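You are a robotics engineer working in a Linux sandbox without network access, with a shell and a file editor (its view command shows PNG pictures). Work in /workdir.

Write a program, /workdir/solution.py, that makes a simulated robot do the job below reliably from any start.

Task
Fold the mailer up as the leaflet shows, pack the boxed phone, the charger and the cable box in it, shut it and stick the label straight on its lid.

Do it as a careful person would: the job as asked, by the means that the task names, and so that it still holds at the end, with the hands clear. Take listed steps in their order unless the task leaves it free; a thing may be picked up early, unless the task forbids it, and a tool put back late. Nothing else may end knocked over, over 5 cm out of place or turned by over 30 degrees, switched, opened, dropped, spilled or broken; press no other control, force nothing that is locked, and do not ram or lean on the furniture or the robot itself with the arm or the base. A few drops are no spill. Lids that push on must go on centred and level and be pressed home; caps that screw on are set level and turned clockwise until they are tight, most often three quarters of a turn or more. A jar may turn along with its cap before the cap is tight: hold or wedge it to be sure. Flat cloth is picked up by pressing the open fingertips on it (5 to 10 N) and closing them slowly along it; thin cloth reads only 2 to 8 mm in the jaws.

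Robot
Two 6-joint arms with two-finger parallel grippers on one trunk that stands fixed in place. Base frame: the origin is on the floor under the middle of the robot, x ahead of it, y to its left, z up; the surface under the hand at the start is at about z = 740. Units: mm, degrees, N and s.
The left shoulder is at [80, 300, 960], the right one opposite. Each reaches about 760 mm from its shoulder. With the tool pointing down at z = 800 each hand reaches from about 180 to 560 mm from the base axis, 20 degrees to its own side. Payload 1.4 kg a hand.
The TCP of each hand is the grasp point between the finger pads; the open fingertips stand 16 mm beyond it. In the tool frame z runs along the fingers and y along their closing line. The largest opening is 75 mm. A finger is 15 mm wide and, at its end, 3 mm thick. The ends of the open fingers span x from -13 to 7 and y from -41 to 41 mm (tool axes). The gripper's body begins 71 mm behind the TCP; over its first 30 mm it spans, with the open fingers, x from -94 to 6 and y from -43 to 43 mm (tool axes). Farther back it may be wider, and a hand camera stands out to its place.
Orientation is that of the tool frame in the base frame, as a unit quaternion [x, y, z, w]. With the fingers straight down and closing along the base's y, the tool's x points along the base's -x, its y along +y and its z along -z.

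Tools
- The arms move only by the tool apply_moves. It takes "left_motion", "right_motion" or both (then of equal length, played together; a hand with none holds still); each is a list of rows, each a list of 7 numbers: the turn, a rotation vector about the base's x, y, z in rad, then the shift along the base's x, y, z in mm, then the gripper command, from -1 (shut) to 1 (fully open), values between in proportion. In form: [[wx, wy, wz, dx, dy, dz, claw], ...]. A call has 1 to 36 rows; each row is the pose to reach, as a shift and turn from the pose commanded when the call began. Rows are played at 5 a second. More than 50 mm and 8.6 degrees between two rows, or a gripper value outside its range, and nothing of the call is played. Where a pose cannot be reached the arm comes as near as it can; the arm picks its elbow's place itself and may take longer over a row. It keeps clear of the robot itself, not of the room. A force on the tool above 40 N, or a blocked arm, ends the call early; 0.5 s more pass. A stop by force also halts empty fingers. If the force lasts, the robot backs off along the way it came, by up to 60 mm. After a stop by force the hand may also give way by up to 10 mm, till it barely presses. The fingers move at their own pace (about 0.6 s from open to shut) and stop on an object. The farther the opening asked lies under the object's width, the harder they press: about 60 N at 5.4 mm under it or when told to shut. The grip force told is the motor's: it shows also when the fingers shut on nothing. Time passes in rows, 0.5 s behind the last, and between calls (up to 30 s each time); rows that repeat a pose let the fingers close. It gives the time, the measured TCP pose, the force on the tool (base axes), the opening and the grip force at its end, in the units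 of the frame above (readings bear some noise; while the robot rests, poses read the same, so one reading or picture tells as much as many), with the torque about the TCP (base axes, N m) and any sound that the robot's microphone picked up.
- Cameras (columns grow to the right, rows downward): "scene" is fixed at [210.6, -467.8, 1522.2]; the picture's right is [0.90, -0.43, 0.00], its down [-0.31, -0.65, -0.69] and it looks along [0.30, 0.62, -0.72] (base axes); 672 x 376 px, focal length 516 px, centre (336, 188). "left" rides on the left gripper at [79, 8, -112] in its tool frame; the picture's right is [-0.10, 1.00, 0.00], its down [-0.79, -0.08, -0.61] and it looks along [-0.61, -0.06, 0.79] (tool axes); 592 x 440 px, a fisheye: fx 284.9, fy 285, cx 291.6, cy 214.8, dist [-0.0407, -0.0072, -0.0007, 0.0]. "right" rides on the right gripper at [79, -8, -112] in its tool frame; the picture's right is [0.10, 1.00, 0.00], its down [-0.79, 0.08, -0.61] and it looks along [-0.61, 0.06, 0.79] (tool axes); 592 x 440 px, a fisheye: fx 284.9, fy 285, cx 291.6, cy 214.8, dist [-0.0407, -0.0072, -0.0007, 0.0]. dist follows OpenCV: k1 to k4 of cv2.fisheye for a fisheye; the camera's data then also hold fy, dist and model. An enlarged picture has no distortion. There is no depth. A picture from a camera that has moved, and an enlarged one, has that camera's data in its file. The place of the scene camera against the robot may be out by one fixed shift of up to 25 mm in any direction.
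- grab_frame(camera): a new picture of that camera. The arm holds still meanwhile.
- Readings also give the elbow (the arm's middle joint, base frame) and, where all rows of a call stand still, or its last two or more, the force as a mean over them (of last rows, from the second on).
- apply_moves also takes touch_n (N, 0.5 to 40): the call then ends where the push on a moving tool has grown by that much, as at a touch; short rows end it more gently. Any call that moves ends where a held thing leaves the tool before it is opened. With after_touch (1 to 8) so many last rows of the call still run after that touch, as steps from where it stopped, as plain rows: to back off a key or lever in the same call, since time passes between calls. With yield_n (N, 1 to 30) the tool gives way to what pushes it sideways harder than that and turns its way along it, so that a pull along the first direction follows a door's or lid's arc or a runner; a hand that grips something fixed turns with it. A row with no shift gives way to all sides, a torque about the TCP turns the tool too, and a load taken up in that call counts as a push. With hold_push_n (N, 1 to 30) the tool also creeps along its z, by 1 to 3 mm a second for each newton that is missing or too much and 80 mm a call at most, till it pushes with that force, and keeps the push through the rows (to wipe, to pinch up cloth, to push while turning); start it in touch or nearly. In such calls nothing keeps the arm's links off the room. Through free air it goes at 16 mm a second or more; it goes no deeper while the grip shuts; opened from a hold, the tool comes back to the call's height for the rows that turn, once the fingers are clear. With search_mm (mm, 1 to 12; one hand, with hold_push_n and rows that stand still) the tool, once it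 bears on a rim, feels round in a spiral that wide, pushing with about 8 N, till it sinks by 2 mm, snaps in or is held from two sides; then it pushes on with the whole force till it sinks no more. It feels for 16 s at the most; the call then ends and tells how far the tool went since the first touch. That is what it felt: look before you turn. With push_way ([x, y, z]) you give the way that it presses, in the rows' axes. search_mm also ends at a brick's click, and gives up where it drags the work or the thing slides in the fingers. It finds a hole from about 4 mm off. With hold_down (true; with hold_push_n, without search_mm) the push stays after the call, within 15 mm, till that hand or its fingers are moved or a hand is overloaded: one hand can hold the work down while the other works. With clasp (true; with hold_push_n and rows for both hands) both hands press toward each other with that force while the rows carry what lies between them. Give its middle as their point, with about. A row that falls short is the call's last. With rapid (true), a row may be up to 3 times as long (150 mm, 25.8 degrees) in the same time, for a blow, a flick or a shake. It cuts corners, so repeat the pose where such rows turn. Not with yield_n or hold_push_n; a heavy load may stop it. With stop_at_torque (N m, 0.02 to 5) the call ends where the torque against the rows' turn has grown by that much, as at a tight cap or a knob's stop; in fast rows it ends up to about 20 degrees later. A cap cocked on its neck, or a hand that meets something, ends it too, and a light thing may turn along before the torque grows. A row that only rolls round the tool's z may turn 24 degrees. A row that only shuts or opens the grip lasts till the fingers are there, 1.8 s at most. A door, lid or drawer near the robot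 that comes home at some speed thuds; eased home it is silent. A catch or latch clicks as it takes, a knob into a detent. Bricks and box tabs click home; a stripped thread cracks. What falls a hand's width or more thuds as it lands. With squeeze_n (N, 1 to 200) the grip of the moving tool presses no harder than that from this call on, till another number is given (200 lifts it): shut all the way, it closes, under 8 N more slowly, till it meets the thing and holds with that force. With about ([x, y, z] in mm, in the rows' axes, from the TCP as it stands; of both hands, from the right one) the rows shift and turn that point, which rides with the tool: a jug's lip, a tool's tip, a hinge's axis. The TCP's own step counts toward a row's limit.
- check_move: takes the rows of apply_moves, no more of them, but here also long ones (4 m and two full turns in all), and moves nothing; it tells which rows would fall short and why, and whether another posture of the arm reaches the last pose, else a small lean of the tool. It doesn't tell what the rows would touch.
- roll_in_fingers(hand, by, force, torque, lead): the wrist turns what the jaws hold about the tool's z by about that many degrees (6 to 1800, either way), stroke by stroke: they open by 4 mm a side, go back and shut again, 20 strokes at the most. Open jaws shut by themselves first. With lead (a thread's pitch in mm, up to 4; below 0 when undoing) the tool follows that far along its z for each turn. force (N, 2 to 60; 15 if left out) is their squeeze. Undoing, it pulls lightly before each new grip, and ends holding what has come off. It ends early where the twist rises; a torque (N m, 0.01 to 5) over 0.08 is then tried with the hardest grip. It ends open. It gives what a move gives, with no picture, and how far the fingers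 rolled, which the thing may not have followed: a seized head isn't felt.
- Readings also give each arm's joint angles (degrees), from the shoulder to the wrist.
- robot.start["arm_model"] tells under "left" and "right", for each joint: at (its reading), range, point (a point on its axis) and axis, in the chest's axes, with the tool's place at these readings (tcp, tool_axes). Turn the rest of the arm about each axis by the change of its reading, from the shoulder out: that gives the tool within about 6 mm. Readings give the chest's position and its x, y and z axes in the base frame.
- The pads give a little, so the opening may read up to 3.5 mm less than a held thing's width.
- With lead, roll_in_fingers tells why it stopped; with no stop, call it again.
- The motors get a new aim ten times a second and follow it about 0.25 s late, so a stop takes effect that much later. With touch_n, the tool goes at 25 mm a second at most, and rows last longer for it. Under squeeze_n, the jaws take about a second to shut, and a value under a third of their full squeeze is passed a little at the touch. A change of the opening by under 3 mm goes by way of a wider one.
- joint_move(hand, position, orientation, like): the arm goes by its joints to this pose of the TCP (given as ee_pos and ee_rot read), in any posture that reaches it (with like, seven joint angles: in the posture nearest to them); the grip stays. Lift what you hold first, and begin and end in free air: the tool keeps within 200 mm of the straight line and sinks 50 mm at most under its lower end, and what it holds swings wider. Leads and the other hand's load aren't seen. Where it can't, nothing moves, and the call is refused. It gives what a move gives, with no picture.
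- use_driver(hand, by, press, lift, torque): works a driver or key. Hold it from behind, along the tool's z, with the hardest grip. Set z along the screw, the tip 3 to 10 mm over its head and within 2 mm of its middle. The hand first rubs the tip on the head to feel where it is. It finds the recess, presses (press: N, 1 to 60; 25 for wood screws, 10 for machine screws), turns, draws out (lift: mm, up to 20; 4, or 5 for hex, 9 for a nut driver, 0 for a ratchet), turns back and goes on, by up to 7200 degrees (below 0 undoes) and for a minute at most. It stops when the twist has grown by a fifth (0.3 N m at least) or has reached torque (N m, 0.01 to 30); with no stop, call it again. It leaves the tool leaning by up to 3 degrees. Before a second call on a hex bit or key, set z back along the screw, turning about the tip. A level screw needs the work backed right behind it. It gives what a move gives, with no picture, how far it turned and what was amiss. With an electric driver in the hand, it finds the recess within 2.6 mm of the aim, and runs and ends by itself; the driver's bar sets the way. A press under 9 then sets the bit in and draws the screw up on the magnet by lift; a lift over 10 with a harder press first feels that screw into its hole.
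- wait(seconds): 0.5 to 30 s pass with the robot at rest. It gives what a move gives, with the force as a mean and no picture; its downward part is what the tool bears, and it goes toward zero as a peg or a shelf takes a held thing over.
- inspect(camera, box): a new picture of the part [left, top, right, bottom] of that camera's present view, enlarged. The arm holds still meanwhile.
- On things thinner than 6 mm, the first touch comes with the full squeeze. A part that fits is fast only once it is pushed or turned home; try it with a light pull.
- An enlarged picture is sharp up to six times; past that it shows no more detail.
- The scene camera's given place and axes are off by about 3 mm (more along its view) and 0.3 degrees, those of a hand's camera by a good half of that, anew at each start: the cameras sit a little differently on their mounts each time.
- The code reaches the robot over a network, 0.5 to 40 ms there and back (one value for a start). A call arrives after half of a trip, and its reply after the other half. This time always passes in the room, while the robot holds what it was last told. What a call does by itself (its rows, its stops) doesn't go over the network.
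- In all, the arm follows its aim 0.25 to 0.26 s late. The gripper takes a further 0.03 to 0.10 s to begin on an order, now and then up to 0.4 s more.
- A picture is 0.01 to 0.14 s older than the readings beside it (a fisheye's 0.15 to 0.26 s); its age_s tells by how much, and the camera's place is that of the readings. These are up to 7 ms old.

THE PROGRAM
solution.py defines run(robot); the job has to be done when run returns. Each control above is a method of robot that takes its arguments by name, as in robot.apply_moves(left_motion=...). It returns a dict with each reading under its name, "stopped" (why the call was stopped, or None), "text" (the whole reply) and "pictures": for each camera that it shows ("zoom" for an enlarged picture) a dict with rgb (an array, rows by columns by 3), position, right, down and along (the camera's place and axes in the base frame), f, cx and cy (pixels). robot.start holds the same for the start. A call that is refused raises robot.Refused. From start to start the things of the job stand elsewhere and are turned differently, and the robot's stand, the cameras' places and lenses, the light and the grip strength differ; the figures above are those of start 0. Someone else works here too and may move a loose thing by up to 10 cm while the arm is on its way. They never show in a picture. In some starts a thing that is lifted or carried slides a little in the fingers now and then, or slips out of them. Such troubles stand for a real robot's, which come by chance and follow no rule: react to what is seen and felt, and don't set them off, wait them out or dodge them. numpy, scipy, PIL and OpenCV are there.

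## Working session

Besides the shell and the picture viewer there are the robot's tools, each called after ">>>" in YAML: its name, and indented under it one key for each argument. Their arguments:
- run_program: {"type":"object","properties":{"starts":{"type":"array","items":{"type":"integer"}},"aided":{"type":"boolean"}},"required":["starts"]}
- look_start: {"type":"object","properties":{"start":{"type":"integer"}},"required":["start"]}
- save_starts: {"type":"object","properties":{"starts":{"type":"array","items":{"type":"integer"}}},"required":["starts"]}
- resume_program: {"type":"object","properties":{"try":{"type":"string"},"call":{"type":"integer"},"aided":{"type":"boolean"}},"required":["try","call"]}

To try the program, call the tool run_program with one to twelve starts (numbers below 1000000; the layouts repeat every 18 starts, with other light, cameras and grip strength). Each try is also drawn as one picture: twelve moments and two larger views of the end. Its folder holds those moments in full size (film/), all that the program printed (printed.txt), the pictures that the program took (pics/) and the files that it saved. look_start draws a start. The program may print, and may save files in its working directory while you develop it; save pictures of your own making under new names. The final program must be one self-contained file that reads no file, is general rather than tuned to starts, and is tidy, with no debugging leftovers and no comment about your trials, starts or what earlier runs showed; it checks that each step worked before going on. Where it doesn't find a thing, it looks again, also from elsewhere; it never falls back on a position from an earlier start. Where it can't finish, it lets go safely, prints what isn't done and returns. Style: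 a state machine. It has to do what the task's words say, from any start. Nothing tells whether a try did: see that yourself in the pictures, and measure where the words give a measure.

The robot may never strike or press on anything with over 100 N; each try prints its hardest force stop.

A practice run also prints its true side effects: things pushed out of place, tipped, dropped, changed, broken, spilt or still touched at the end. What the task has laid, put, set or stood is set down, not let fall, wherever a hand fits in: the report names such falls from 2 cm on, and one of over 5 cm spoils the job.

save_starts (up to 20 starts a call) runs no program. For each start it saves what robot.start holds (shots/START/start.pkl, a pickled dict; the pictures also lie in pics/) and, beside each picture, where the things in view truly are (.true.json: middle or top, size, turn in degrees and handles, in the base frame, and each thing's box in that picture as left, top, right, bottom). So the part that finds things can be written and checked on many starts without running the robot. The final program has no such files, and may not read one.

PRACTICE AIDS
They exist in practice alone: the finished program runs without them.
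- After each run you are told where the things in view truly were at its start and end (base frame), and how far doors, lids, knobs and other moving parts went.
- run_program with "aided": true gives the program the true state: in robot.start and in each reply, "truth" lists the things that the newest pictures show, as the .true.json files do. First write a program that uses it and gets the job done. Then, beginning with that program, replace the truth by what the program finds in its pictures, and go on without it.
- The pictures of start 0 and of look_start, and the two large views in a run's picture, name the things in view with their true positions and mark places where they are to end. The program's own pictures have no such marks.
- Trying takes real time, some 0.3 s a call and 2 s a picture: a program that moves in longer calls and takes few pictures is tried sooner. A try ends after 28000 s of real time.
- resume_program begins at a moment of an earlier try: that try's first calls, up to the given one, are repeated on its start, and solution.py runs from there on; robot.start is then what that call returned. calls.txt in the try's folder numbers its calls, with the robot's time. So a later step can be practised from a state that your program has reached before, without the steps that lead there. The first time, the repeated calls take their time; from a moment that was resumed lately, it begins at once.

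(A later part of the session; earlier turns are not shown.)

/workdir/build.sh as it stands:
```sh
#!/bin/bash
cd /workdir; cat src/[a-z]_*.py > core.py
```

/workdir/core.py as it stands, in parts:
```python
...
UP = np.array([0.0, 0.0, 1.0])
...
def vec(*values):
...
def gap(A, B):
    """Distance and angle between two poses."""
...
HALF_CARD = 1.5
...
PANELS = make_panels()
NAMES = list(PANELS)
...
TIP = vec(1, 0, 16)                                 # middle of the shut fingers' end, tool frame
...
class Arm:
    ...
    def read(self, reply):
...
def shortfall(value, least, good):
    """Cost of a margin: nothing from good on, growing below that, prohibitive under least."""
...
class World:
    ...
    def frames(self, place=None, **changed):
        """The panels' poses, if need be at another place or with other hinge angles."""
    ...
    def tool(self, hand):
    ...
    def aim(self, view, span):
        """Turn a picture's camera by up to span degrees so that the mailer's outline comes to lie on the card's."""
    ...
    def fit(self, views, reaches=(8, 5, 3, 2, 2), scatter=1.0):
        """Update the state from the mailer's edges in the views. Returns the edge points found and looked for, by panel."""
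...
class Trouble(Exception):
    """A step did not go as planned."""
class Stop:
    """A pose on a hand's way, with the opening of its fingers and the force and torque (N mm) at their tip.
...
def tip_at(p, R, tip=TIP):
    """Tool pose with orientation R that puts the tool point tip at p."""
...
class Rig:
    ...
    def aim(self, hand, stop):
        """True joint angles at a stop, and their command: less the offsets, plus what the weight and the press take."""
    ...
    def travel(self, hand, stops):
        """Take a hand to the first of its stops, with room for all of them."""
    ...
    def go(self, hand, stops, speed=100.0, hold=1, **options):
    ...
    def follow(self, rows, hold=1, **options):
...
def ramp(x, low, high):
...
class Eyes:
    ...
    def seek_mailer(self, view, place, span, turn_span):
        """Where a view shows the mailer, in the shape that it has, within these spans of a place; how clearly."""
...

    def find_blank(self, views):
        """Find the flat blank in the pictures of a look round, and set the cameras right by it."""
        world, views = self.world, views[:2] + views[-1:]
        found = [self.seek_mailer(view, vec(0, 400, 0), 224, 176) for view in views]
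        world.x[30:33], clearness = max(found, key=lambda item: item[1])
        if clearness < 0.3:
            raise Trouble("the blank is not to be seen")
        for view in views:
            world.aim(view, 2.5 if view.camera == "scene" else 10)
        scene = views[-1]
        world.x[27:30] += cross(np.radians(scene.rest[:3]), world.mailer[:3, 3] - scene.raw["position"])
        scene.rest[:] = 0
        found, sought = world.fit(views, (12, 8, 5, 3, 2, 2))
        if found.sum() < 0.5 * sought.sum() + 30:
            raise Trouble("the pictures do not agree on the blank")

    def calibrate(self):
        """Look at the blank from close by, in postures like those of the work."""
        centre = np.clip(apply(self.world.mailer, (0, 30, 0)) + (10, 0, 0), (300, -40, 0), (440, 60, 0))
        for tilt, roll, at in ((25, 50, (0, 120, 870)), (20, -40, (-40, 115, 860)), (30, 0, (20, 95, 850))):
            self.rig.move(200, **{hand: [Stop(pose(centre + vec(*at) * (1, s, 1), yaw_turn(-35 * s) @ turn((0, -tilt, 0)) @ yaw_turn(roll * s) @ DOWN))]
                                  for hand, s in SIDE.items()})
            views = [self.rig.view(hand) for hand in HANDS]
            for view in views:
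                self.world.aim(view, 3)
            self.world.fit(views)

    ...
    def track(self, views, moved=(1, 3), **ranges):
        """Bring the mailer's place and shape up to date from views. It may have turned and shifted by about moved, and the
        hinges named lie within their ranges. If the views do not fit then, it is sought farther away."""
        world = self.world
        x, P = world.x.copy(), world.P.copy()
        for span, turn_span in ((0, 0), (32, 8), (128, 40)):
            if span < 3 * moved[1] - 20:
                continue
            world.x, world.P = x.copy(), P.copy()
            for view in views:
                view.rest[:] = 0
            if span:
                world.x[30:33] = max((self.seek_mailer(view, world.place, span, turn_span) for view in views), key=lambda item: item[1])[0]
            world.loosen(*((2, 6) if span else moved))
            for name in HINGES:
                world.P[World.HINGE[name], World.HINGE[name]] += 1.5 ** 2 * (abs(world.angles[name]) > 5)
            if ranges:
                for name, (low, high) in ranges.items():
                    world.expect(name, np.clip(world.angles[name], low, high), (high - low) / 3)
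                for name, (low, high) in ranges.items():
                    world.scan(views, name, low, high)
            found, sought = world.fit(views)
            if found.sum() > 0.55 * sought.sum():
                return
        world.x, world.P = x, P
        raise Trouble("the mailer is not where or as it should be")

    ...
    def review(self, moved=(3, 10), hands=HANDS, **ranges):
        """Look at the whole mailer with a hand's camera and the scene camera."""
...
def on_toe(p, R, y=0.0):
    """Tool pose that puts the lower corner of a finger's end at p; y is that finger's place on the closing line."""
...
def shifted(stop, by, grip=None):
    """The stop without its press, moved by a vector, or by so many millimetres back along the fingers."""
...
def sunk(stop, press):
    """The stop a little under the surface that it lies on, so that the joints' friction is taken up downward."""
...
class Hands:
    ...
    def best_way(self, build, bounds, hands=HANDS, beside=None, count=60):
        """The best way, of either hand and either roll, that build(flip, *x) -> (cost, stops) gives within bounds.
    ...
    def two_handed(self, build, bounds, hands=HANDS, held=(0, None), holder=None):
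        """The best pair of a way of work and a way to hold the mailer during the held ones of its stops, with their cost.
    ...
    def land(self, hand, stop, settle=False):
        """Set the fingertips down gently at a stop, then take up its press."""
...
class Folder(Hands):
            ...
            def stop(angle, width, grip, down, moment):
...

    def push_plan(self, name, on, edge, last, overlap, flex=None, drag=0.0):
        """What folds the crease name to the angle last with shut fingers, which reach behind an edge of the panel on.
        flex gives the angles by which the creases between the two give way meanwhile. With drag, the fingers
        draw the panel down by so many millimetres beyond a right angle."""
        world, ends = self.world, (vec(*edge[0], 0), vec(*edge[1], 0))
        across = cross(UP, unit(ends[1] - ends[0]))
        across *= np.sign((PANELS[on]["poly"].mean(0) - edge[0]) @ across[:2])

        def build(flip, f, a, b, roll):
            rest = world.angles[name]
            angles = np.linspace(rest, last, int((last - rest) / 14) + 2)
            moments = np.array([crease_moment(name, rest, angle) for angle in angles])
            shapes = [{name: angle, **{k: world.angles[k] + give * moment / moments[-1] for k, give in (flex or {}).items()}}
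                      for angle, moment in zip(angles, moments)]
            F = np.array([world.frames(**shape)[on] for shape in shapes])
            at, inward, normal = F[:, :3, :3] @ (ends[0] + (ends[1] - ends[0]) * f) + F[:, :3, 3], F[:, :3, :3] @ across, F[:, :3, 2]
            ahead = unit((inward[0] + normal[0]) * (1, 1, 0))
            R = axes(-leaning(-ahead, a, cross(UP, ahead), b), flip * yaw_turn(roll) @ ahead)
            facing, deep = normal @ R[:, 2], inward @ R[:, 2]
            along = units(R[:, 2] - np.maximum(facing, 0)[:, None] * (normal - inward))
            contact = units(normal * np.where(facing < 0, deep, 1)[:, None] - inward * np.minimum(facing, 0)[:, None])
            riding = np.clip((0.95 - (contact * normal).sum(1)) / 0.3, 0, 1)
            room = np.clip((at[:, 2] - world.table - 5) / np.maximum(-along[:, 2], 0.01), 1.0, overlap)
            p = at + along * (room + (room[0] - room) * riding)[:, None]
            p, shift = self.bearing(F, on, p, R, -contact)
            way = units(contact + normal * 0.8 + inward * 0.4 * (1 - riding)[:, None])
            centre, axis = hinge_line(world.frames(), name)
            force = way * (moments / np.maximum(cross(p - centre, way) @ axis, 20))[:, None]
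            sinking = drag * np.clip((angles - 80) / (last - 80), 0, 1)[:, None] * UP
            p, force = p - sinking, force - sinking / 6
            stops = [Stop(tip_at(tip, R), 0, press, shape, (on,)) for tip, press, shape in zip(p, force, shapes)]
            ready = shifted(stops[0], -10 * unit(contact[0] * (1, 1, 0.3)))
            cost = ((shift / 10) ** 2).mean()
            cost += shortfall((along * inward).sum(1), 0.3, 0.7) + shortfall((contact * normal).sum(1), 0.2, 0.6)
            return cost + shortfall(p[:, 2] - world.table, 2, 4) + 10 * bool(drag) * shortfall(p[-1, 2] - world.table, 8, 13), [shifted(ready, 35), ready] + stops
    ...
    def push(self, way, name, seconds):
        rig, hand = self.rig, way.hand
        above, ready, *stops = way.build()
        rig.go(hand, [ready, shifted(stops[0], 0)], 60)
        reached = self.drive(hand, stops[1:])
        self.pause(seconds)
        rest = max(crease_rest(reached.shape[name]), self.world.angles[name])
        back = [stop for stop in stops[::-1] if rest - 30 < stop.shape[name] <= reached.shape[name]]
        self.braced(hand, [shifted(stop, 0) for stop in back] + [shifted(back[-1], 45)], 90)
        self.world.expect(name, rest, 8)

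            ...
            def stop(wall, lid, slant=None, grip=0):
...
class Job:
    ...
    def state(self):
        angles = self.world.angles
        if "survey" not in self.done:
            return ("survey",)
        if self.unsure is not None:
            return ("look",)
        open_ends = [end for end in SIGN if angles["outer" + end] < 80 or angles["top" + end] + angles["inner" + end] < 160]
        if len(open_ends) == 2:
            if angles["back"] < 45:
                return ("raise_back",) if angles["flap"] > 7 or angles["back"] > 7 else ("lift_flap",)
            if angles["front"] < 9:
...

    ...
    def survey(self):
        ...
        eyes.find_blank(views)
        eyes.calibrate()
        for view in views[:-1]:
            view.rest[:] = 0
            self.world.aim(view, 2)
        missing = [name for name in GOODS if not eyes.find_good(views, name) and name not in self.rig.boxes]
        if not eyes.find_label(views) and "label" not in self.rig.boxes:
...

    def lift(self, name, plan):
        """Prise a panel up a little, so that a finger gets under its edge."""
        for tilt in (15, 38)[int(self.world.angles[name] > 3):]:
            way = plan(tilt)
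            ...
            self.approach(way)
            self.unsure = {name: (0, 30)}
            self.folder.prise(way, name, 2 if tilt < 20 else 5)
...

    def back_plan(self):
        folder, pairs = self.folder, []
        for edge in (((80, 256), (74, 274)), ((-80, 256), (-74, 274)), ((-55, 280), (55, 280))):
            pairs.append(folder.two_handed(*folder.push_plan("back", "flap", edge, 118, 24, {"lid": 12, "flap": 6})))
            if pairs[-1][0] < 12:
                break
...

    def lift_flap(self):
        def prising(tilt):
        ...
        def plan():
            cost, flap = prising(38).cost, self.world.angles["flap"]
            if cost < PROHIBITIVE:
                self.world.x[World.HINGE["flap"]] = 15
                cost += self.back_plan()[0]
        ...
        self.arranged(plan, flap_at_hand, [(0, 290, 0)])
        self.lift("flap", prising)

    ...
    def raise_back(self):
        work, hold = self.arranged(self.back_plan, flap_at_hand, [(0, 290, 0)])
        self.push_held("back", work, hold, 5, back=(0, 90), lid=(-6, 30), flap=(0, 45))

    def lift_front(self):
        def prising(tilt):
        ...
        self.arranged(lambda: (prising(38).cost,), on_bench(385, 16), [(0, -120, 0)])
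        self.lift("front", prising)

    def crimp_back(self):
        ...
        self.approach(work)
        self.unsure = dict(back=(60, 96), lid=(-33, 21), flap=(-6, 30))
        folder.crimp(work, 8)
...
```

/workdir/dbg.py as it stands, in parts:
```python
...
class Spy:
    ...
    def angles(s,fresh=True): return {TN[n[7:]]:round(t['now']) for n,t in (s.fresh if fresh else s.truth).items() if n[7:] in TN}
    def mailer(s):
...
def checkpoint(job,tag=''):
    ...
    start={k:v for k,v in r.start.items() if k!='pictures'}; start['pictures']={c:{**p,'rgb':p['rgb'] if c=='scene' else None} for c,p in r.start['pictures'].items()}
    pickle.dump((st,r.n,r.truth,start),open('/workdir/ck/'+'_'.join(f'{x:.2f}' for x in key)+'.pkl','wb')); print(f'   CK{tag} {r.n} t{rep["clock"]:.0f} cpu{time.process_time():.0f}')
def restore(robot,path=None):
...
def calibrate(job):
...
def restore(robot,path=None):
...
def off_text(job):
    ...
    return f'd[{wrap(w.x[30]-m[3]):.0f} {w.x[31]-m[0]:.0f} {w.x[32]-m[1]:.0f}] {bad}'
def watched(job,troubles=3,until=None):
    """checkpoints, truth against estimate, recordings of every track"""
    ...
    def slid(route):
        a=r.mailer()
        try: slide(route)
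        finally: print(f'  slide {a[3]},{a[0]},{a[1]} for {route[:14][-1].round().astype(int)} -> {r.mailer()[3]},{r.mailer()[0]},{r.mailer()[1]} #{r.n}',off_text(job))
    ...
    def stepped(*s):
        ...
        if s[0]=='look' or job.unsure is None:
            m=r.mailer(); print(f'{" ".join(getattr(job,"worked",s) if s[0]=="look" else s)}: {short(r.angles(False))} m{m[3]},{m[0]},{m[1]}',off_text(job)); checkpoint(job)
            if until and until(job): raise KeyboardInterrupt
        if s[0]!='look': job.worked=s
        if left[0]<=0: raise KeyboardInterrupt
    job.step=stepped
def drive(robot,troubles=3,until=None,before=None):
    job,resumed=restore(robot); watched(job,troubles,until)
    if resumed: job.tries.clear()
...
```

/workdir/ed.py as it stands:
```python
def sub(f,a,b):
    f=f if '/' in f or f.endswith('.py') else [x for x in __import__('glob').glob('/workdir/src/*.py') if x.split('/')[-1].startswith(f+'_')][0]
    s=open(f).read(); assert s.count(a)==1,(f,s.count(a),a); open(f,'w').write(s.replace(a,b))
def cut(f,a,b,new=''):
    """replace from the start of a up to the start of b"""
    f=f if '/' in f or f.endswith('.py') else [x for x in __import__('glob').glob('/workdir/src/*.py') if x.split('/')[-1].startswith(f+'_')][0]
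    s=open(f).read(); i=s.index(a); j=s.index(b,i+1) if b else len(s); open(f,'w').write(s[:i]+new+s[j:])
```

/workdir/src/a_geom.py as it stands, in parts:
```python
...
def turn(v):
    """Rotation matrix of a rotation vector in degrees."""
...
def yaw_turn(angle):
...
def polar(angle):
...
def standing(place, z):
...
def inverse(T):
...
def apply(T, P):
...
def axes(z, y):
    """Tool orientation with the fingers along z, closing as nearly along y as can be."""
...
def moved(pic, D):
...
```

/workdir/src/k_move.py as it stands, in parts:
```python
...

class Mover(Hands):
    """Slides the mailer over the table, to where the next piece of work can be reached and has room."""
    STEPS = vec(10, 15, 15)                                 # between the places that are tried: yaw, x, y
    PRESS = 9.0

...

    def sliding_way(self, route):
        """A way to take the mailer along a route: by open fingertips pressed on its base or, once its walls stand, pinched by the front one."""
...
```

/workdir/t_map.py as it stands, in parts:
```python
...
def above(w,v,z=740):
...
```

```bash
cd /workdir; export OMP_NUM_THREADS=1; cat > te.py <<'EOF'
from ed import *
cut('f','    def find_blank(self, views):','    def calibrate(self):','''    def find_blank(self, views):
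        """Find the flat blank in the pictures of a look round, and set the cameras right by it."""
        world, (*by_hand, scene) = self.world, views[:2] + views[-1:]
        found = [self.seek_mailer(view, vec(0, 400, 0), 224, 176) for view in (scene, *by_hand)]
        world.x[30:33], clearness = max(found, key=lambda item: item[1] + 0.1 * (item is found[0]))
        if clearness < 0.3:
            raise Trouble("the blank is not to be seen")
        for view in by_hand:
            world.aim(view, 10)
        world.fit(by_hand, (12, 8, 5, 3, 2, 2))
        self.calibrate()
        world.x[27:29] += (world.place - self.seek_mailer(scene, world.place, 48, 8)[0])[1:]
        found, sought = world.fit([scene])
        if found.sum() < 0.5 * sought.sum() + 30:
            raise Trouble("the pictures do not agree on the blank")
        for view in views[:-1]:
            view.rest[:] = 0
            world.aim(view, 2)

''')
sub('z','''        eyes.calibrate()
        for view in views[:-1]:
            view.rest[:] = 0
            self.world.aim(view, 2)
''','')
sub('f','((0, 0), (32, 8), (128, 40)):','((0, 0), (32, 8), (112, 40), (208, 176)):')
sub('f','if span < 3 * moved[1] - 20:','if span < min(3 * moved[1] - 20, 100):')

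# riding preload
sub('g','''            p, force = p - sinking, force - sinking / 6
''','''            p, force = p - sinking, force - sinking / 6 + preload * riding[:, None] * contact
''')
sub('g','flex=None, drag=0.0):','flex=None, drag=0.0, preload=0.0):')
sub('g','''        draw the panel down by so many millimetres beyond a right angle."""''','''        draw the panel down by so many millimetres beyond a right angle; preload presses them on an edge that they lift by friction."""''')
sub('g','''        reached = self.drive(hand, stops[1:])''','''        reached = self.drive(hand, stops[not stops[0].press.any():])''')
cut('z','    def back_plan(self):','    def lift_flap(self):','''    def back_plan(self):
        plan = self.folder.push_plan("back", "flap", ((-52, 280), (52, 280)), 118, 24, {"lid": 12, "flap": 6}, preload=4.5)
        return self.folder.two_handed(*plan)

''')
sub('z','''        for tilt in (15, 38)[int(self.world.angles[name] > 3):]:''','''        for tilt in (15, last)[int(self.world.angles[name] > 3):]:''')
sub('z','def lift(self, name, plan):','def lift(self, name, plan, last):')
sub('z','self.unsure = {name: (0, 30)}','self.unsure = {name: (0, 39)}')
sub('z','''cost, flap = prising(38).cost''','''cost, flap = prising(48).cost''')
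sub('z','''World.HINGE["flap"]] = 15''','''World.HINGE["flap"]] = 24''')
sub('z','self.lift("flap", prising)','self.lift("flap", prising, 48)')
sub('z','self.lift("front", prising)','self.lift("front", prising, 38)')
sub('z','''if angles["flap"] > 7 or angles["back"] > 7''','''if angles["flap"] + 3 * angles["back"] > 14''')
sub('z','back=(0, 90), lid=(-6, 30), flap=(0, 45))','back=(0, 90), lid=(-6, 30), flap=(0, 48))')
sub('z','flap=(-6, 30))','flap=(-6, 39))')

cut('k','    def sliding_way(self, route):','@@','') if False else None
s=open('src/k_move.py').read(); s=s[:s.index('    def sliding_way(self, route):')]+'''    def along(self, route, L, grip, touch):
        """The stops of a grip L, given in the mailer's frame, along a route."""
        places = [self.world.place, *route[2:-1:2], route[-1]]
        return [Stop(standing(place, self.world.table + HALF_CARD) @ L, grip, shape={"place": tuple(place)}, touch=touch) for place in places]

    def carrying_way(self, route):
        """A way to take the mailer along a route, pinched by its front wall or by the flap of its raised lid."""
        world = self.world
        handles = [handle for handle in (("front", -92, 1), ("flap", 258, -1)) if world.frames()[handle[0]][2, 1] * handle[2] < -0.75]

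        def build(flip, which, u, lean):
            name, v, inward = handles[min(int(which), len(handles) - 1)]
            L = inverse(world.mailer) @ world.frames()[name] @ tip_at(vec(u, v, 0), axes((np.tan(np.radians(lean)), inward, 0), flip * UP))
            stops = self.along(route, L, 0, (name, "lid") if name == "flap" else (name,))
            cost = (u / 45) ** 2 + (lean / 30) ** 2 + 3 * (name == "front" and abs(u) < 20)
            return cost, [shifted(stops[0], 45, 36), *stops, shifted(stops[-1], 45, 36)]
        return self.best_way(build, [(0, len(handles)), (-50, 50), (-40, 40)], count=30) if handles else None

    def dragging_way(self, route):
        """A way to drag the flat blank along a route, by open fingertips pressed on an ear. On a larger panel the table
        would keep it from turning. The fingers lead by what they slip."""
        world = self.world
        route = route[0] + (route - route[0]) * (1.15, 1, 1)

        def build(flip, which, roll, lean):
            name = EARS[min(int(which), 3)]
            centre = (PANELS[name]["poly"].min(0) + PANELS[name]["poly"].max(0)) / 2
            width = 42 / np.abs(polar(roll)).max()
            L = on_toe(vec(*centre, HALF_CARD), yaw_turn(roll) @ turn((0, lean, 0)) @ axes(-UP, (0, flip, 0)))
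            stops = self.along(route, L, width, [name for name in NAMES if world.frames()[name][2, 2] > 0.99])
            tips = np.array([apply(stop.T, TIP) for stop in stops])
            cost = (lean / 25) ** 2 + (60 - width) / 10 + 4 * ramp(np.linalg.norm(tips[-1] - tips[0]) / (abs(route[-1, 0] - route[0, 0]) + 1), 1.5, 0.3)
            cost += shortfall(np.minimum(tips[:, 0] - self.eyes.table_edges[0], self.eyes.table_edges[1] - tips[:, 1]), 12, 40)
            return cost, [shifted(stops[0], 55), *stops, shifted(stops[-1], 55)]
        return self.best_way(build, [(0, 4), (-90, 90), (-35, 35)], count=40)

    def slide(self, route):
        """Take the mailer along as much of a route as one grip can."""
        rig, world = self.rig, self.world
        route = route[:14]
        while (way := self.carrying_way(route) or self.dragging_way(route)).cost >= 40:
            if len(route) <= 2:
                raise Trouble("the mailer cannot be slid from where it is")
            route = route[:max(2, 2 * len(route) // 3)]
        rig.travel(way.hand, way.stops)
        self.eyes.track([rig.view(way.hand)])
        above, first, *stops, clear = way.build()
        down = -self.PRESS * UP
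        if first.grip:
            self.land(way.hand, Stop(first.T, first.grip, down))
            leads = [(b.T[:3, 3] - a.T[:3, 3]) / max(gap(a.T, b.T)[0], 0.7 * gap(a.T, b.T)[1]) for a, b in zip([first] + stops, stops)]
            rig.go(way.hand, [sunk(shifted(stop, 6 * lead), down + 0.45 * self.PRESS * lead) for stop, lead in zip(stops, leads)], 60, 2)
            reached = Stop(world.tool(way.hand), first.grip)
            rig.go(way.hand, [Stop(reached.T, first.grip, down / 2), shifted(reached, 10 * UP)], 40)
        else:
            rig.go(way.hand, [shifted(first, 0, above.grip)], 80)
            rig.follow({way.hand: [first]}, 5)
            rig.go(way.hand, stops, 90)
            rig.follow({way.hand: [shifted(stops[-1], 0, clear.grip)]}, 3)
        rig.go(way.hand, [clear], 100)
        world.x[30:33] = route[-1]
        self.eyes.review((5, 15))
'''
s=s.replace('PRESS = 9.0','PRESS = 8.0').replace('''class Mover(Hands):''','''EARS = [name for name in NAMES if "ear" in name]


class Mover(Hands):''')
open('src/k_move.py','w').write(s)
sub('dbg.py',"        if left[0]<=0: raise KeyboardInterrupt","        if left[0]<=0 or job.tries[s]>=2 and job.state()==s or job.unsure is None and job.state() and job.tries[job.state()]>=again: raise KeyboardInterrupt")
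sub('dbg.py',"def watched(job,troubles=3,until=None):","def watched(job,troubles=3,until=None,again=2):")
sub('dbg.py'," or job.tries[s]>=2 and job.state()==s","")
sub('dbg.py',"def drive(robot,troubles=3,until=None,before=None):\n    job,resumed=restore(robot); watched(job,troubles,until)","def drive(robot,troubles=3,until=None,before=None,again=2):\n    job,resumed=restore(robot); watched(job,troubles,until,again)")
sub('dbg.py',"        a=r.mailer()\n        try: slide(route)","        a=r.mailer(); job.slides=getattr(job,'slides',0)+1\n        if job.slides>12: raise KeyboardInterrupt\n        try: slide(route)")
sub('dbg.py',"print(f'   CK{tag} {r.n} t{rep[\"clock\"]:.0f} cpu{time.process_time():.0f}')","print(f' CK{tag}{r.n} t{rep[\"clock\"]:.0f} c{time.process_time():.0f}')")
sub('dbg.py',"m{m[3]},{m[0]},{m[1]}',off_text(job)); checkpoint(job)","m{m[3]},{m[0]},{m[1]}',off_text(job),end=''); checkpoint(job)")
EOF
python te.py; ./build.sh; timeout 570 python t_job.py "[8,6,13,14,4,1]" raise_front
```

```text
8:[-93 422 51] >[-53 362 51] lift_flap(7) raise_back(3) >[-93 392 51] lift_front(4) crimp_back(2) raise_front(5) cpu22
6:[-87 362 18] >[-57 332 33] lift_flap(7) raise_back(3) >[-87 377 33] lift_front(3) crimp_back(2) raise_front(6) cpu23
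13:[-123 465 -72] >[-163 480 -57] lift_flap(8) raise_back(3) >[-93 390 -42] lift_front(3) crimp_back(3) raise_front(4) cpu22
14:[14 352 -63] >[4 352 -78] lift_flap(11) raise_back(5) >[-86 382 -18] lift_front(4) crimp_back(3) raise_front(5) cpu28
4:[-96 271 -47] lift_flap(8) raise_back(4) >[-76 376 -2] lift_front(4) >[-86 346 -17] crimp_back(6) raise_front(11) cpu33
1:[84 510 -60] >[144 465 -30] lift_flap(18) raise_back(4) >[-96 390 -75] lift_front(3) FAIL ('crimp_back',) there is no free way for the left hand cpu31
```

```bash
cd /workdir; cat > solution.py <<'EOF'
import sys; sys.path.insert(0,'/workdir')
from dbg import *
def run(robot):
    drive(robot,2,lambda job:job.state()[0]=='pack')
EOF
```

```text
(no output)
```

>>> run_program:
  starts: [4,10,8,14,1]
  aided: true

```text
start 4: the program ran to its end; ended at 94 s after 59 calls; force stops 1, the hardest at 40 N; side effects: none; picture: runs/086_start4/film.png
truly, at the start (base frame, mm): mailer middle [271.0, -47.0, 741.0], turned -96.0 degrees; boxed phone middle [274.0, 269.0, 750.0], turned 97.0 degrees; mailer inside top [275.0, -47.0, 743.0], turned -96.0 degrees; charger middle [521.0, 208.0, 753.0], turned -2.0 degrees; cable box middle [400.0, 229.0, 749.0], turned 46.0 degrees; label middle [356.0, -353.0, 815.0], turned -58.0 degrees; mailer back wall middle [357.0, -56.0, 741.0], turned to -0.0 degrees (shut 90.0, open 0.0); mailer right back ear middle [343.0, -174.0, 741.0], turned to 0.0 degrees (shut 90.0, open 0.0); mailer right outer wall middle [257.0, -172.0, 741.0], turned to -0.0 degrees (shut 90.0, open 0.0); mailer left inner wall middle [292.0, 143.0, 741.0], turned to 0.0 degrees (shut 90.0, open 0.0); mailer lid middle [442.0, -66.0, 741.0], turned to -0.0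 degrees (shut 90.0, open 0.0); mailer left wall top middle [288.0, 111.0, 741.0], turned to 0.0 degrees (shut 90.0, open 0.0); mailer right wall top middle [253.0, -205.0, 741.0], turned to 0.0 degrees (shut 90.0, open 0.0); mailer right lid wing middle [431.0, -172.0, 741.0], turned to 0.0 degrees (shut 90.0, open 0.0); mailer front wall middle [184.0, -37.0, 741.0], turned to 0.0 degrees (shut 90.0, open 0.0); mailer left outer wall middle [285.0, 79.0, 741.0], turned to -0.0 degrees (shut 90.0, open 0.0)
truly, at the end (base frame, mm): mailer middle [265.0, -45.0, 742.0], turned -97.0 degrees; boxed phone middle [274.0, 269.0, 750.0], turned 97.0 degrees; mailer inside top [269.0, -46.0, 743.0], turned -97.0 degrees; charger middle [521.0, 208.0, 753.0], turned -2.0 degrees; cable box middle [400.0, 229.0, 749.0], turned 46.0 degrees; label middle [356.0, -353.0, 815.0], turned -58.0 degrees; mailer left wall top middle [285.0, 112.0, 742.0], turned to 0.1 degrees (shut 90.0, open 0.0); mailer left outer wall middle [280.0, 80.0, 742.0], turned to -0.0 degrees (shut 90.0, open 0.0); mailer left inner wall middle [289.0, 144.0, 742.0], turned to 0.0 degrees (shut 90.0, open 0.0); mailer tuck flap middle [514.0, -77.0, 753.0], turned to 25.3 degrees (shut 90.0, open 0.0); mailer left front ear middle [195.0, 83.0, 742.0], turned to 0.0 degrees (shut 90.0, open 0.0); mailer left back ear middle [365.0, 61.0, 742.0], turned to 0.2 degrees (shut 90.0, open 0.0); mailer right lid wing middle [423.0, -173.0, 742.0], turned to 0.3 degrees (shut 90.0, open 0.0); mailer lid middle [436.0, -67.0, 742.0], turned to -0.2 degrees (shut 90.0, open 0.0); leaflet middle [712.0, -62.0, 873.0], turned -94.0 degrees; mailer front wall middle [179.0, -34.0, 742.0], turned to 0.0 degrees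 (shut 90.0, open 0.0)
truly, parts that move: mailer back wall turns from 90 (shut) to 0 (open) degrees: -0 at the start, -0.1 to 0.1 on the way, 0.1 at the end; mailer right back ear turns from 90 (shut) to 0 (open) degrees: 0 at the start, 0 to 0.1 on the way, 0.1 at the end; mailer right outer wall turns from 90 (shut) to 0 (open) degrees: -0 at the start, -0 to -0 on the way, -0 at the end; mailer left inner wall turns from 90 (shut) to 0 (open) degrees: 0 at the start, 0 to 0 on the way, 0 at the end; mailer lid turns from 90 (shut) to 0 (open) degrees: -0 at the start, -0.2 to -0 on the way, -0.2 at the end; mailer left wall top turns from 90 (shut) to 0 (open) degrees: 0 at the start, -0.1 to 0.1 on the way, 0.1 at the end; mailer right wall top turns from 90 (shut) to 0 (open) degrees: 0 at the start, 0 to 0 on the way, 0 at the end; mailer right lid wing turns from 90 (shut) to 0 (open) degrees: 0 at the start, 0 to 0.3 on the way, 0.3 at the end
survey:  m-96,271,-47 d[0 4 -2]  CK21 t17 c3
STOPPED 42 stopped in row 12 (right hand): the arm was blocked; the commanded pose is now the measured one
lift_flap: the move was stopped: stopped in row 12 (right hand): the arm was blocked; the commanded pose is now the measured one
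lift_flap: flap=25 m-97,266,-46 d[1 3 -1]  CK48 t73 c8
STOPPED 56 stopped in row 5 (right hand): the force on the tool passed its limit at 40 N (the readings are from after the stop); the commanded pose is now the measured one
raise_back: the move was stopped: stopped in row 5 (right hand): the force on the tool passed its limit at 40 N (the readings are from after the stop); the commanded pose is now the measured one

start 10: the program ran to its end; ended at 554 s after 297 calls; force stops 0; side effects: none; picture: runs/086_start10/film.png
truly, at the start (base frame, mm): mailer middle [359.0, -2.0, 741.0], turned -91.0 degrees; boxed phone middle [293.0, 288.0, 750.0], turned -84.0 degrees; mailer inside top [363.0, -2.0, 743.0], turned -91.0 degrees; charger middle [450.0, 286.0, 753.0], turned 91.0 degrees; cable box middle [505.0, 185.0, 749.0], turned 11.0 degrees; label middle [465.0, -295.0, 815.0], turned -103.0 degrees; mailer right outer wall middle [357.0, -128.0, 741.0], turned to -0.0 degrees (shut 90.0, open 0.0); mailer left inner wall middle [363.0, 190.0, 741.0], turned to 0.0 degrees (shut 90.0, open 0.0); mailer right front ear middle [272.0, -118.0, 741.0], turned to -0.0 degrees (shut 90.0, open 0.0); mailer right wall top middle [357.0, -160.0, 741.0], turned to 0.0 degrees (shut 90.0, open 0.0); mailer left wall top middle [362.0, 157.0, 741.0], turned to 0.0 degrees (shut 90.0, open 0.0); mailer front wall middle [273.0, 0.0, 741.0], turned to 0.0 degrees (shut 90.0, open 0.0); mailer right inner wall middle [356.0, -193.0, 741.0], turned to 0.0 degrees (shut 90.0, open 0.0); mailer left outer wall middle [362.0, 124.0, 741.0], turned to -0.0 degrees (shut 90.0, open 0.0); mailer left front ear middle [276.0, 118.0, 741.0], turned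 to -0.0 degrees (shut 90.0, open 0.0); mailer right back ear middle [443.0, -121.0, 741.0], turned to 0.0 degrees (shut 90.0, open 0.0)
truly, at the end (base frame, mm): mailer middle [395.0, -1.0, 741.0], turned -88.0 degrees; boxed phone middle [293.0, 288.0, 750.0], turned -84.0 degrees; mailer inside top [399.0, -1.0, 743.0], turned -88.0 degrees; charger middle [450.0, 286.0, 753.0], turned 91.0 degrees; cable box middle [505.0, 185.0, 749.0], turned 11.0 degrees; label middle [465.0, -295.0, 815.0], turned -103.0 degrees; mailer left front ear middle [331.0, 115.0, 770.0], turned to -0.6 degrees (shut 90.0, open 0.0); mailer right lid wing middle [484.0, -105.0, 853.0], turned to 0.4 degrees (shut 90.0, open 0.0); mailer tuck flap middle [509.0, 3.0, 928.0], turned to 7.2 degrees (shut 90.0, open 0.0); mailer lid middle [480.0, 2.0, 852.0], turned to -16.5 degrees (shut 90.0, open 0.0); mailer front wall middle [335.0, -3.0, 771.0], turned to 85.1 degrees (shut 90.0, open 0.0); mailer left outer wall middle [391.0, 125.0, 742.0], turned to 0.6 degrees (shut 90.0, open 0.0); mailer left wall top middle [390.0, 158.0, 742.0], turned to 1.2 degrees (shut 90.0, open 0.0); mailer right inner wall middle [399.0, -128.0, 796.0], turned to 65.3 degrees (shut 90.0, open 0.0); mailer left lid wing middle [477.0, 108.0, 853.0], turned to 0.1 degrees (shut 90.0, open 0.0); mailer right back ear middle [433.0, -91.0, 772.0], turned to 94.7 degrees (shut 90.0, open 0.0)
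truly, parts that move: mailer right outer wall turns from 90 (shut) to 0 (open) degrees: -0 at the start, -0.1 to 90.5 on the way, 29.7 at the end; mailer left inner wall turns from 90 (shut) to 0 (open) degrees: 0 at the start, 0 to 1.2 on the way, 1.2 at the end; mailer right front ear turns from 90 (shut) to 0 (open) degrees: -0 at the start, -14.9 to 148.7 on the way, 88.3 at the end; mailer right wall top turns from 90 (shut) to 0 (open) degrees: 0 at the start, 0 to 83.4 on the way, 45.8 at the end; mailer left wall top turns from 90 (shut) to 0 (open) degrees: 0 at the start, -0.1 to 7 on the way, 1.2 at the end; mailer front wall turns from 90 (shut) to 0 (open) degrees: 0 at the start, 0 to 143.5 on the way, 85.1 at the end; mailer right inner wall turns from 90 (shut) to 0 (open) degrees: 0 at the start, -0.1 to 110.5 on the way, 65.3 at the end; mailer left outer wall turns from 90 (shut) to 0 (open) degrees: -0 at the start, -0 to 2.6 on the way, 0.6 at the end
survey:  m-91,359,-2 d[-1 1 -3]  CK21 t18 c3
  slide -91,359,-2 for [-122  315   -5] -> -116,309,-9 #31 d[-1 0 -3] 
lift_flap: flap=24 m-116,308,-9 d[-1 -0 -4]  CK57 t95 c10
raise_back: back=66 flap=28 m-117,307,-9 d[-1 -1 -3]  CK82 t144 c14
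  slide -117,307,-9 for [-88 381   3] -> -87,390,6 #92 d[-1 -2 -5] 
lift_front: front=17 back=66 flap=28 m-87,389,6 d[-1 -1 -5]  CK122 t230 c17
crimp_back: front=17 beR=-13 beL=-13 back=85 lid=-15 flap=7 m-87,390,8 d[-1 -1 -6] beR:-0!-13 beL:-0!-13 flap:27!7 CK142 t286 c20
raise_front: front=85 beR=-13 beL=-13 back=85 lid=-15 flap=7 m-88,391,8 d[-0 -2 -5] beR:-0!-13 beL:-0!-13 CK167 t333 c24
make_side R: outerR=52 feR=88 topR=46 front=85 innerR=65 beR=88 beL=-13 back=83 lid=-16 flap=7 m-88,393,4 d[-1 -2 -4] topR:26!46 innerR:87!65 beR:96!88 beL:-0!-13 CK261 t498 c49
make_side R: outerR=30 feR=88 topR=46 front=85 innerR=65 beR=95 beL=-13 back=84 lid=-16 flap=7 m-88,395,-1 d[-1 -2 -5] topR:37!46 innerR:78!65 beL:-0!-13 CK297 t554 c52

start 8: the program ran to its end; ended at 714 s after 362 calls; force stops 0; side effects: none; picture: runs/086_start8/film.png
truly, at the start (base frame, mm): mailer middle [422.0, 51.0, 741.0], turned -93.0 degrees; boxed phone middle [392.0, 347.0, 750.0], turned 111.0 degrees; mailer inside top [426.0, 51.0, 743.0], turned -93.0 degrees; charger middle [522.0, 318.0, 753.0], turned -114.0 degrees; cable box middle [656.0, 274.0, 749.0], turned 95.0 degrees; label middle [496.0, -229.0, 815.0], turned -87.0 degrees; mailer right front ear middle [330.0, -62.0, 741.0], turned to -0.0 degrees (shut 90.0, open 0.0); mailer front wall middle [336.0, 56.0, 741.0], turned to 0.0 degrees (shut 90.0, open 0.0); mailer right outer wall middle [415.0, -75.0, 741.0], turned to -0.0 degrees (shut 90.0, open 0.0); mailer right wall top middle [413.0, -108.0, 741.0], turned to 0.0 degrees (shut 90.0, open 0.0); mailer right inner wall middle [411.0, -140.0, 741.0], turned to 0.0 degrees (shut 90.0, open 0.0); mailer left front ear middle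 [344.0, 174.0, 741.0], turned to -0.0 degrees (shut 90.0, open 0.0); mailer left inner wall middle [433.0, 242.0, 741.0], turned to 0.0 degrees (shut 90.0, open 0.0); mailer left wall top middle [431.0, 209.0, 741.0], turned to 0.0 degrees (shut 90.0, open 0.0); mailer left outer wall middle [430.0, 177.0, 741.0], turned to -0.0 degrees (shut 90.0, open 0.0); mailer right back ear middle [501.0, -72.0, 741.0], turned to 0.0 degrees (shut 90.0, open 0.0)
truly, at the end (base frame, mm): mailer middle [377.0, 32.0, 741.0], turned -92.0 degrees; boxed phone middle [392.0, 347.0, 750.0], turned 111.0 degrees; mailer inside top [381.0, 32.0, 743.0], turned -92.0 degrees; charger middle [522.0, 318.0, 753.0], turned -114.0 degrees; label middle [496.0, -229.0, 815.0], turned -87.0 degrees; mailer left wall top middle [381.0, 125.0, 801.0], turned to 80.2 degrees (shut 90.0, open 0.0); mailer left front ear middle [348.0, 127.0, 771.0], turned to 89.5 degrees (shut 90.0, open 0.0); mailer right lid wing middle [455.0, -78.0, 853.0], turned to 0.1 degrees (shut 90.0, open 0.0); mailer tuck flap middle [483.0, 28.0, 930.0], turned to 11.2 degrees (shut 90.0, open 0.0); mailer left inner wall middle [381.0, 122.0, 773.0], turned to 99.0 degrees (shut 90.0, open 0.0); mailer left outer wall middle [381.0, 129.0, 771.0], turned to 89.6 degrees (shut 90.0, open 0.0); mailer lid middle [459.0, 29.0, 853.0], turned to -16.6 degrees (shut 90.0, open 0.0); mailer front wall middle [318.0, 35.0, 771.0], turned to 87.2 degrees (shut 90.0, open 0.0); mailer left back ear middle [415.0, 124.0, 772.0], turned to 89.5 degrees (shut 90.0, open 0.0); mailer right wall top middle [373.0, -61.0, 801.0], turned to 77.9 degrees (shut 90.0, open 0.0); mailer left lid wing middle [464.0, 135.0, 853.0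], turned to 0.1 degrees (shut 90.0, open 0.0)
truly, parts that move: mailer right front ear turns from 90 (shut) to 0 (open) degrees: -0 at the start, -22 to 150.4 on the way, 89.5 at the end; mailer front wall turns from 90 (shut) to 0 (open) degrees: 0 at the start, 0 to 144.3 on the way, 87.2 at the end; mailer right outer wall turns from 90 (shut) to 0 (open) degrees: -0 at the start, -0 to 90.4 on the way, 89.6 at the end; mailer right wall top turns from 90 (shut) to 0 (open) degrees: 0 at the start, 0 to 97 on the way, 77.9 at the end; mailer right inner wall turns from 90 (shut) to 0 (open) degrees: 0 at the start, 0 to 109.8 on the way, 101.3 at the end; mailer left front ear turns from 90 (shut) to 0 (open) degrees: -0 at the start, -22 to 153.7 on the way, 89.5 at the end; mailer left inner wall turns from 90 (shut) to 0 (open) degrees: 0 at the start, 0 to 111.6 on the way, 99 at the end; mailer left wall top turns from 90 (shut) to 0 (open) degrees: 0 at the start, 0 to 94.8 on the way, 80.2 at the end
survey:  m-93,422,51 d[0 -3 -0]  CK21 t19 c3
  slide -93,422,51 for [-53 344  66] -> -53,342,61 #31 d[-0 -3 0] 
lift_flap: flap=26 m-53,339,60 d[-0 -2 -0] flap:36!26 CK61 t104 c11
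raise_back: back=66 flap=29 m-53,340,60 d[0 -3 -0]  CK86 t155 c14
  slide -53,340,60 for [-93 382  30] -> -93,384,28 #96 d[0 -2 1] 
lift_front: front=13 back=64 flap=27 m-93,384,28 d[0 -3 1]  CK126 t240 c17
crimp_back: front=13 beR=-11 beL=-11 back=84 lid=-14 flap=11 m-93,385,28 d[0 -3 0] beR:-0!-11 beL:-0!-11 CK146 t296 c20
raise_front: feR=-9 front=86 feL=-9 beR=-11 beL=-11 back=83 lid=-15 flap=11 m-93,386,28 d[0 -3 0] feR:-0!-9 feL:0!-9 beR:-0!-11 beL:-0!-11 CK175 t349 c23
make_side L: feR=-8 front=87 innerR=2 feL=90 innerL=99 topL=80 outerL=90 beR=-11 beL=90 back=85 lid=-16 flap=11 m-94,389,30 d[1 -3 -0] feR:-0!-8 innerL:90!99 topL:96!80 beR:-0!-11 CK256 t500 c48
  track 263 FAILED 131/350 d[-0 -3 0] feR:-0!-8 innerL:92!99 topL:96!80 beR:-0!-11
make_side R: the mailer is not where or as it should be
make_side R: feR=-8 front=87 feL=90 innerL=99 topL=80 outerL=90 beR=-11 beL=90 back=85 lid=-16 flap=11 m-93,380,33 d[1 -3 -0] feR:-0!-8 innerL:92!99 topL:96!80 beR:-0!-11 CK268 t536 c59
make_side R: feR=90 front=87 outerR=90 topR=78 innerR=101 feL=90 innerL=99 topL=80 outerL=90 beR=90 beL=90 back=85 lid=-17 flap=11 m-92,377,32 d[-0 -3 2] feR:61!90 topR:96!78 innerR:91!101 innerL:92!99 topL:89!80 CK362 t714 c83

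start 14: the program ran to its end; ended at 519 s after 250 calls; force stops 0; side effects: none; picture: runs/086_start14/film.png
truly, at the start (base frame, mm): mailer middle [352.0, -63.0, 741.0], turned 14.0 degrees; boxed phone middle [299.0, 326.0, 750.0], turned -86.0 degrees; mailer inside top [351.0, -59.0, 743.0], turned 14.0 degrees; charger middle [501.0, 255.0, 753.0], turned -21.0 degrees; cable box middle [525.0, 396.0, 749.0], turned -116.0 degrees; label middle [224.0, -308.0, 815.0], turned -119.0 degrees; mailer front wall middle [373.0, -147.0, 741.0], turned to 0.0 degrees (shut 90.0, open 0.0); mailer left outer wall middle [229.0, -93.0, 741.0], turned to -0.0 degrees (shut 90.0, open 0.0); mailer left front ear middle [257.0, -174.0, 741.0], turned to -0.0 degrees (shut 90.0, open 0.0); mailer left wall top middle [198.0, -101.0, 741.0], turned to -0.0 degrees (shut 90.0, open 0.0); mailer tuck flap middle [291.0, 184.0, 741.0], turned to -0.0 degrees (shut 90.0, open 0.0); mailer back wall middle [331.0, 22.0, 741.0], turned to -0.0 degrees (shut 90.0, open 0.0); mailer left back ear middle [216.0, -8.0, 741.0], turned to 0.0 degrees (shut 90.0, open 0.0); mailer left inner wall middle [166.0, -108.0, 741.0], turned to 0.0 degrees (shut 90.0, open 0.0); mailer right front ear middle [487.0, -117.0, 741.0], turned to -0.0 degrees (shut 90.0, open 0.0); mailer lid middle [310.0, 105.0, 741.0], turned to -0.0 degrees (shut 90.0, open 0.0)
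truly, at the end (base frame, mm): mailer middle [474.0, -14.0, 741.0], turned -89.0 degrees; boxed phone middle [299.0, 326.0, 750.0], turned -86.0 degrees; mailer inside top [478.0, -14.0, 743.0], turned -89.0 degrees; charger middle [516.0, 256.0, 753.0], turned -6.0 degrees; cable box middle [525.0, 396.0, 749.0], turned -116.0 degrees; label middle [224.0, -308.0, 815.0], turned -119.0 degrees; mailer right lid wing middle [569.0, -119.0, 851.0], turned to -0.9 degrees (shut 90.0, open 0.0); mailer tuck flap middle [585.0, -12.0, 930.0], turned to 3.7 degrees (shut 90.0, open 0.0); mailer lid middle [567.0, -12.0, 851.0], turned to 6.7 degrees (shut 90.0, open 0.0); mailer left lid wing middle [566.0, 94.0, 852.0], turned to 0.2 degrees (shut 90.0, open 0.0); mailer right back ear middle [544.0, -131.0, 768.0], turned to -1.1 degrees (shut 90.0, open 0.0); mailer back wall middle [542.0, -13.0, 769.0], turned to 68.8 degrees (shut 90.0, open 0.0); mailer right outer wall middle [476.0, -140.0, 742.0], turned to 0.2 degrees (shut 90.0, open 0.0); mailer right wall top middle [476.0, -172.0, 742.0], turned to -0.2 degrees (shut 90.0, open 0.0); mailer right inner wall middle [476.0, -205.0, 742.0], turned to -0.1 degrees (shut 90.0, open 0.0); mailer right front ear middle [391.0, -133.0, 749.0], turned to 0.5 degrees (shut 90.0, open 0.0)
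truly, parts that move: mailer front wall turns from 90 (shut) to 0 (open) degrees: 0 at the start, 0 to 41.8 on the way, 13.9 at the end; mailer left outer wall turns from 90 (shut) to 0 (open) degrees: -0 at the start, -0 to 2.9 on the way, 0.4 at the end; mailer left front ear turns from 90 (shut) to 0 (open) degrees: -0 at the start, -0 to 1.1 on the way, 1 at the end; mailer left wall top turns from 90 (shut) to 0 (open) degrees: -0 at the start, -0 to 2.3 on the way, 1 at the end; mailer tuck flap turns from 90 (shut) to 0 (open) degrees: -0 at the start, -67.7 to 56.2 on the way, 3.7 at the end; mailer back wall turns from 90 (shut) to 0 (open) degrees: -0 at the start, -0 to 141.3 on the way, 68.8 at the end; mailer left back ear turns from 90 (shut) to 0 (open) degrees: 0 at the start, -10.9 to 0.1 on the way, -0.6 at the end; mailer left inner wall turns from 90 (shut) to 0 (open) degrees: 0 at the start, 0 to 0.1 on the way, 0.1 at the end
survey:  m14,352,-63 d[1 -12 10]  CK21 t18 c3
  slide 14,352,-63 for [  5 355 -53] -> 6,366,-67 #31 d[0 -11 9] 
lift_flap: flap=27 m6,365,-65 d[1 -11 9]  CK59 t97 c12
raise_back: flap=29 back=2 lid=-2 m6,365,-65 d[0 -12 9]  CK84 t150 c17
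raise_back: flap=30 back=63 m7,363,-67 d[1 -12 8]  CK110 t202 c21
  slide 7,363,-67 for [-92 381 -14] -> -90,406,-9 #120 d[0 -13 9] 
lift_front: front=13 flap=28 back=62 m-89,404,-6 d[1 -14 10]  CK150 t293 c25
crimp_back: front=14 flap=-34 back=83 lid=9 m-80,518,-2 d[1 -14 11] flap:36!-34 lid:-12!9 CK170 t347 c28
  slide -80,518,-2 for [-89 384   9] -> -89,490,-2 #180 d[0 -13 11] flap:38!0 lid:-10!9
  slide -89,490,-2 for [-89 387  -6] -> -89,476,-12 #190 d[1 -13 10] flap:36!5 lid:-5!9
  slide -89,476,-12 for [-88 388  -2] -> -89,474,-13 #200 d[1 -13 10] flap:37!5 lid:-4!9
  slide -89,474,-13 for [-88 386  -3] -> -89,474,-13 #211 d[1 -13 11] flap:33!5 lid:2!8
  slide -89,474,-13 for [-88 386  -2] -> -89,474,-13 #221 d[1 -13 11] flap:30!5
  slide -89,474,-13 for [-88 386  -2] -> -89,474,-13 #232 d[1 -12 11] flap:28!5
  slide -89,474,-13 for [-88 387  -2] -> -89,474,-14 #242 d[1 -12 11] flap:29!4
  track 244 FAILED 24/285 d[1 -12 11] flap:29!4
  slide -89,474,-14 for [-88 387  -3] -> -89,474,-14 #244 d[1 -12 11] flap:29!4
raise_front: the mailer is not where or as it should be
raise_front: front=14 flap=4 back=69 lid=7 m-89,474,-14 d[0 -12 10] flap:17!4 CK248 t510 c62
  slide -89,474,-14 for [-89 387  -4] -> -89,474,-14 #250 d[1 -4 12] flap:17!4
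crimp_back: the left arm cannot reach [578.  61. 944.]

start 1: the program ran to its end; ended at 427 s after 187 calls; force stops 0; side effects: wm box is still touched; wm box lid is still touched; wm box flap is still touched; wm label is still touched; wm box left dust is still touched; picture: runs/086_start1/film.png
truly, at the start (base frame, mm): mailer middle [510.0, -60.0, 741.0], turned 84.0 degrees; boxed phone middle [361.0, 300.0, 750.0], turned -83.0 degrees; mailer inside top [506.0, -60.0, 743.0], turned 84.0 degrees; charger middle [532.0, 231.0, 753.0], turned -24.0 degrees; cable box middle [327.0, 186.0, 749.0], turned 89.0 degrees; label middle [448.0, -365.0, 815.0], turned -105.0 degrees; mailer left lid wing middle [326.0, -147.0, 741.0], turned to 0.0 degrees (shut 90.0, open 0.0); mailer right lid wing middle [350.0, 65.0, 741.0], turned to 0.0 degrees (shut 90.0, open 0.0); mailer lid middle [339.0, -41.0, 741.0], turned to -0.0 degrees (shut 90.0, open 0.0); mailer left back ear middle [411.0, -168.0, 741.0], turned to 0.0 degrees (shut 90.0, open 0.0); mailer tuck flap middle [257.0, -32.0, 741.0], turned to -0.0 degrees (shut 90.0, open 0.0); mailer back wall middle [423.0, -50.0, 741.0], turned to -0.0 degrees (shut 90.0, open 0.0); mailer right back ear middle [438.0, 67.0, 741.0], turned to 0.0 degrees (shut 90.0, open 0.0); mailer left outer wall middle [496.0, -185.0, 741.0], turned to -0.0 degrees (shut 90.0, open 0.0); mailer left wall top middle [492.0, -218.0, 741.0], turned to 0.0 degrees (shut 90.0, open 0.0); mailer left inner wall middle [488.0, -250.0, 741.0], turned to 0.0 degrees (shut 90.0, open 0.0)
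truly, at the end (base frame, mm): mailer middle [446.0, -82.0, 787.0], turned -15.0 degrees; boxed phone middle [361.0, 300.0, 750.0], turned -83.0 degrees; mailer inside top [446.0, -79.0, 790.0], turned -15.0 degrees; charger middle [532.0, 231.0, 753.0], turned -24.0 degrees; cable box middle [327.0, 186.0, 749.0], turned 89.0 degrees; label middle [569.0, -190.0, 957.0], turned -111.0 degrees; mailer left outer wall middle [326.0, -51.0, 763.0], turned to 2.5 degrees (shut 90.0, open 0.0); mailer tuck flap middle [399.0, -119.0, 964.0], turned to 3.1 degrees (shut 90.0, open 0.0); mailer left back ear middle [337.0, -4.0, 808.0], turned to 1.5 degrees (shut 90.0, open 0.0); mailer lid middle [425.0, -70.0, 903.0], turned to 26.8 degrees (shut 90.0, open 0.0); mailer left wall top middle [294.0, -43.0, 759.0], turned to 4.1 degrees (shut 90.0, open 0.0); mailer right lid wing middle [526.0, -98.0, 924.0], turned to 0.3 degrees (shut 90.0, open 0.0); mailer back wall middle [449.0, -33.0, 832.0], turned to 85.1 degrees (shut 90.0, open 0.0); mailer left front ear middle [316.0, -134.0, 746.0], turned to 2.3 degrees (shut 90.0, open 0.0); mailer left lid wing middle [325.0, -40.0, 886.0], turned to -15.5 degrees (shut 90.0, open 0.0); mailer left inner wall middle [263.0, -37.0, 757.0], turned to 3.2 degrees (shut 90.0, open 0.0)
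truly, parts that move: mailer left lid wing turns from 90 (shut) to 0 (open) degrees: 0 at the start, -15.5 to 0.3 on the way, -15.5 at the end; mailer right lid wing turns from 90 (shut) to 0 (open) degrees: 0 at the start, 0 to 0.4 on the way, 0.3 at the end; mailer lid turns from 90 (shut) to 0 (open) degrees: -0 at the start, -13.6 to 26.8 on the way, 26.8 at the end; mailer left back ear turns from 90 (shut) to 0 (open) degrees: 0 at the start, 0 to 1.5 on the way, 1.5 at the end; mailer tuck flap turns from 90 (shut) to 0 (open) degrees: -0 at the start, -0 to 53.3 on the way, 3.1 at the end; mailer back wall turns from 90 (shut) to 0 (open) degrees: -0 at the start, -0.1 to 122 on the way, 85.1 at the end; mailer right back ear turns from 90 (shut) to 0 (open) degrees: 0 at the start, 0 to 0.2 on the way, 0.1 at the end; mailer left outer wall turns from 90 (shut) to 0 (open) degrees: -0 at the start, -0.1 to 2.5 on the way, 2.5 at the end
survey:  m84,510,-60 d[-2 1 -8]  CK21 t18 c3
  slide 84,510,-60 for [  42  481 -113] -> 66,482,-45 #32 d[-2 1 -7] 
  slide 66,482,-45 for [  14  453 -157] -> 26,424,-122 #42 d[-1 -1 -7] 
  slide 26,424,-122 for [   5  453 -159] -> 11,450,-151 #52 d[-1 -2 -8] 
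lift_flap: flap=21 m12,451,-150 d[-2 -2 -10]  CK82 t198 c69
raise_back: flap=28 back=66 m11,452,-150 d[-1 -3 -10] flap:41!28 CK107 t260 c80
  slide 11,452,-150 for [-90 374 -70] -> -49,416,-85 #118 d[-1 -1 -10] flap:35!28
  slide -49,416,-85 for [-90 370 -80] -> -88,393,-70 #129 d[-2 0 -9] 
lift_front: flap=28 back=62 front=14 m-87,398,-69 d[-1 0 -10]  CK160 t375 c87
  slide -87,398,-69 for [-88 368 -79] -> -87,371,-73 #170 d[-1 0 -9] 
crimp_back: the move was stopped: out of reach
  track 186 FAILED 45/680 d[-73 -71 1] wingL:0!-14 lid:1!27 flap:25!3 back:62!85
look: the mailer is not where or as it should be
crimp_back: wingL=-14 lid=27 flap=3 back=85 outerL=2 topL=4 innerL=3 feL=2 front=14 m-16,444,-84 d[-73 -71 1] wingL:0!-14 lid:1!27 flap:25!3 back:62!85 CK187 t427 c93
```

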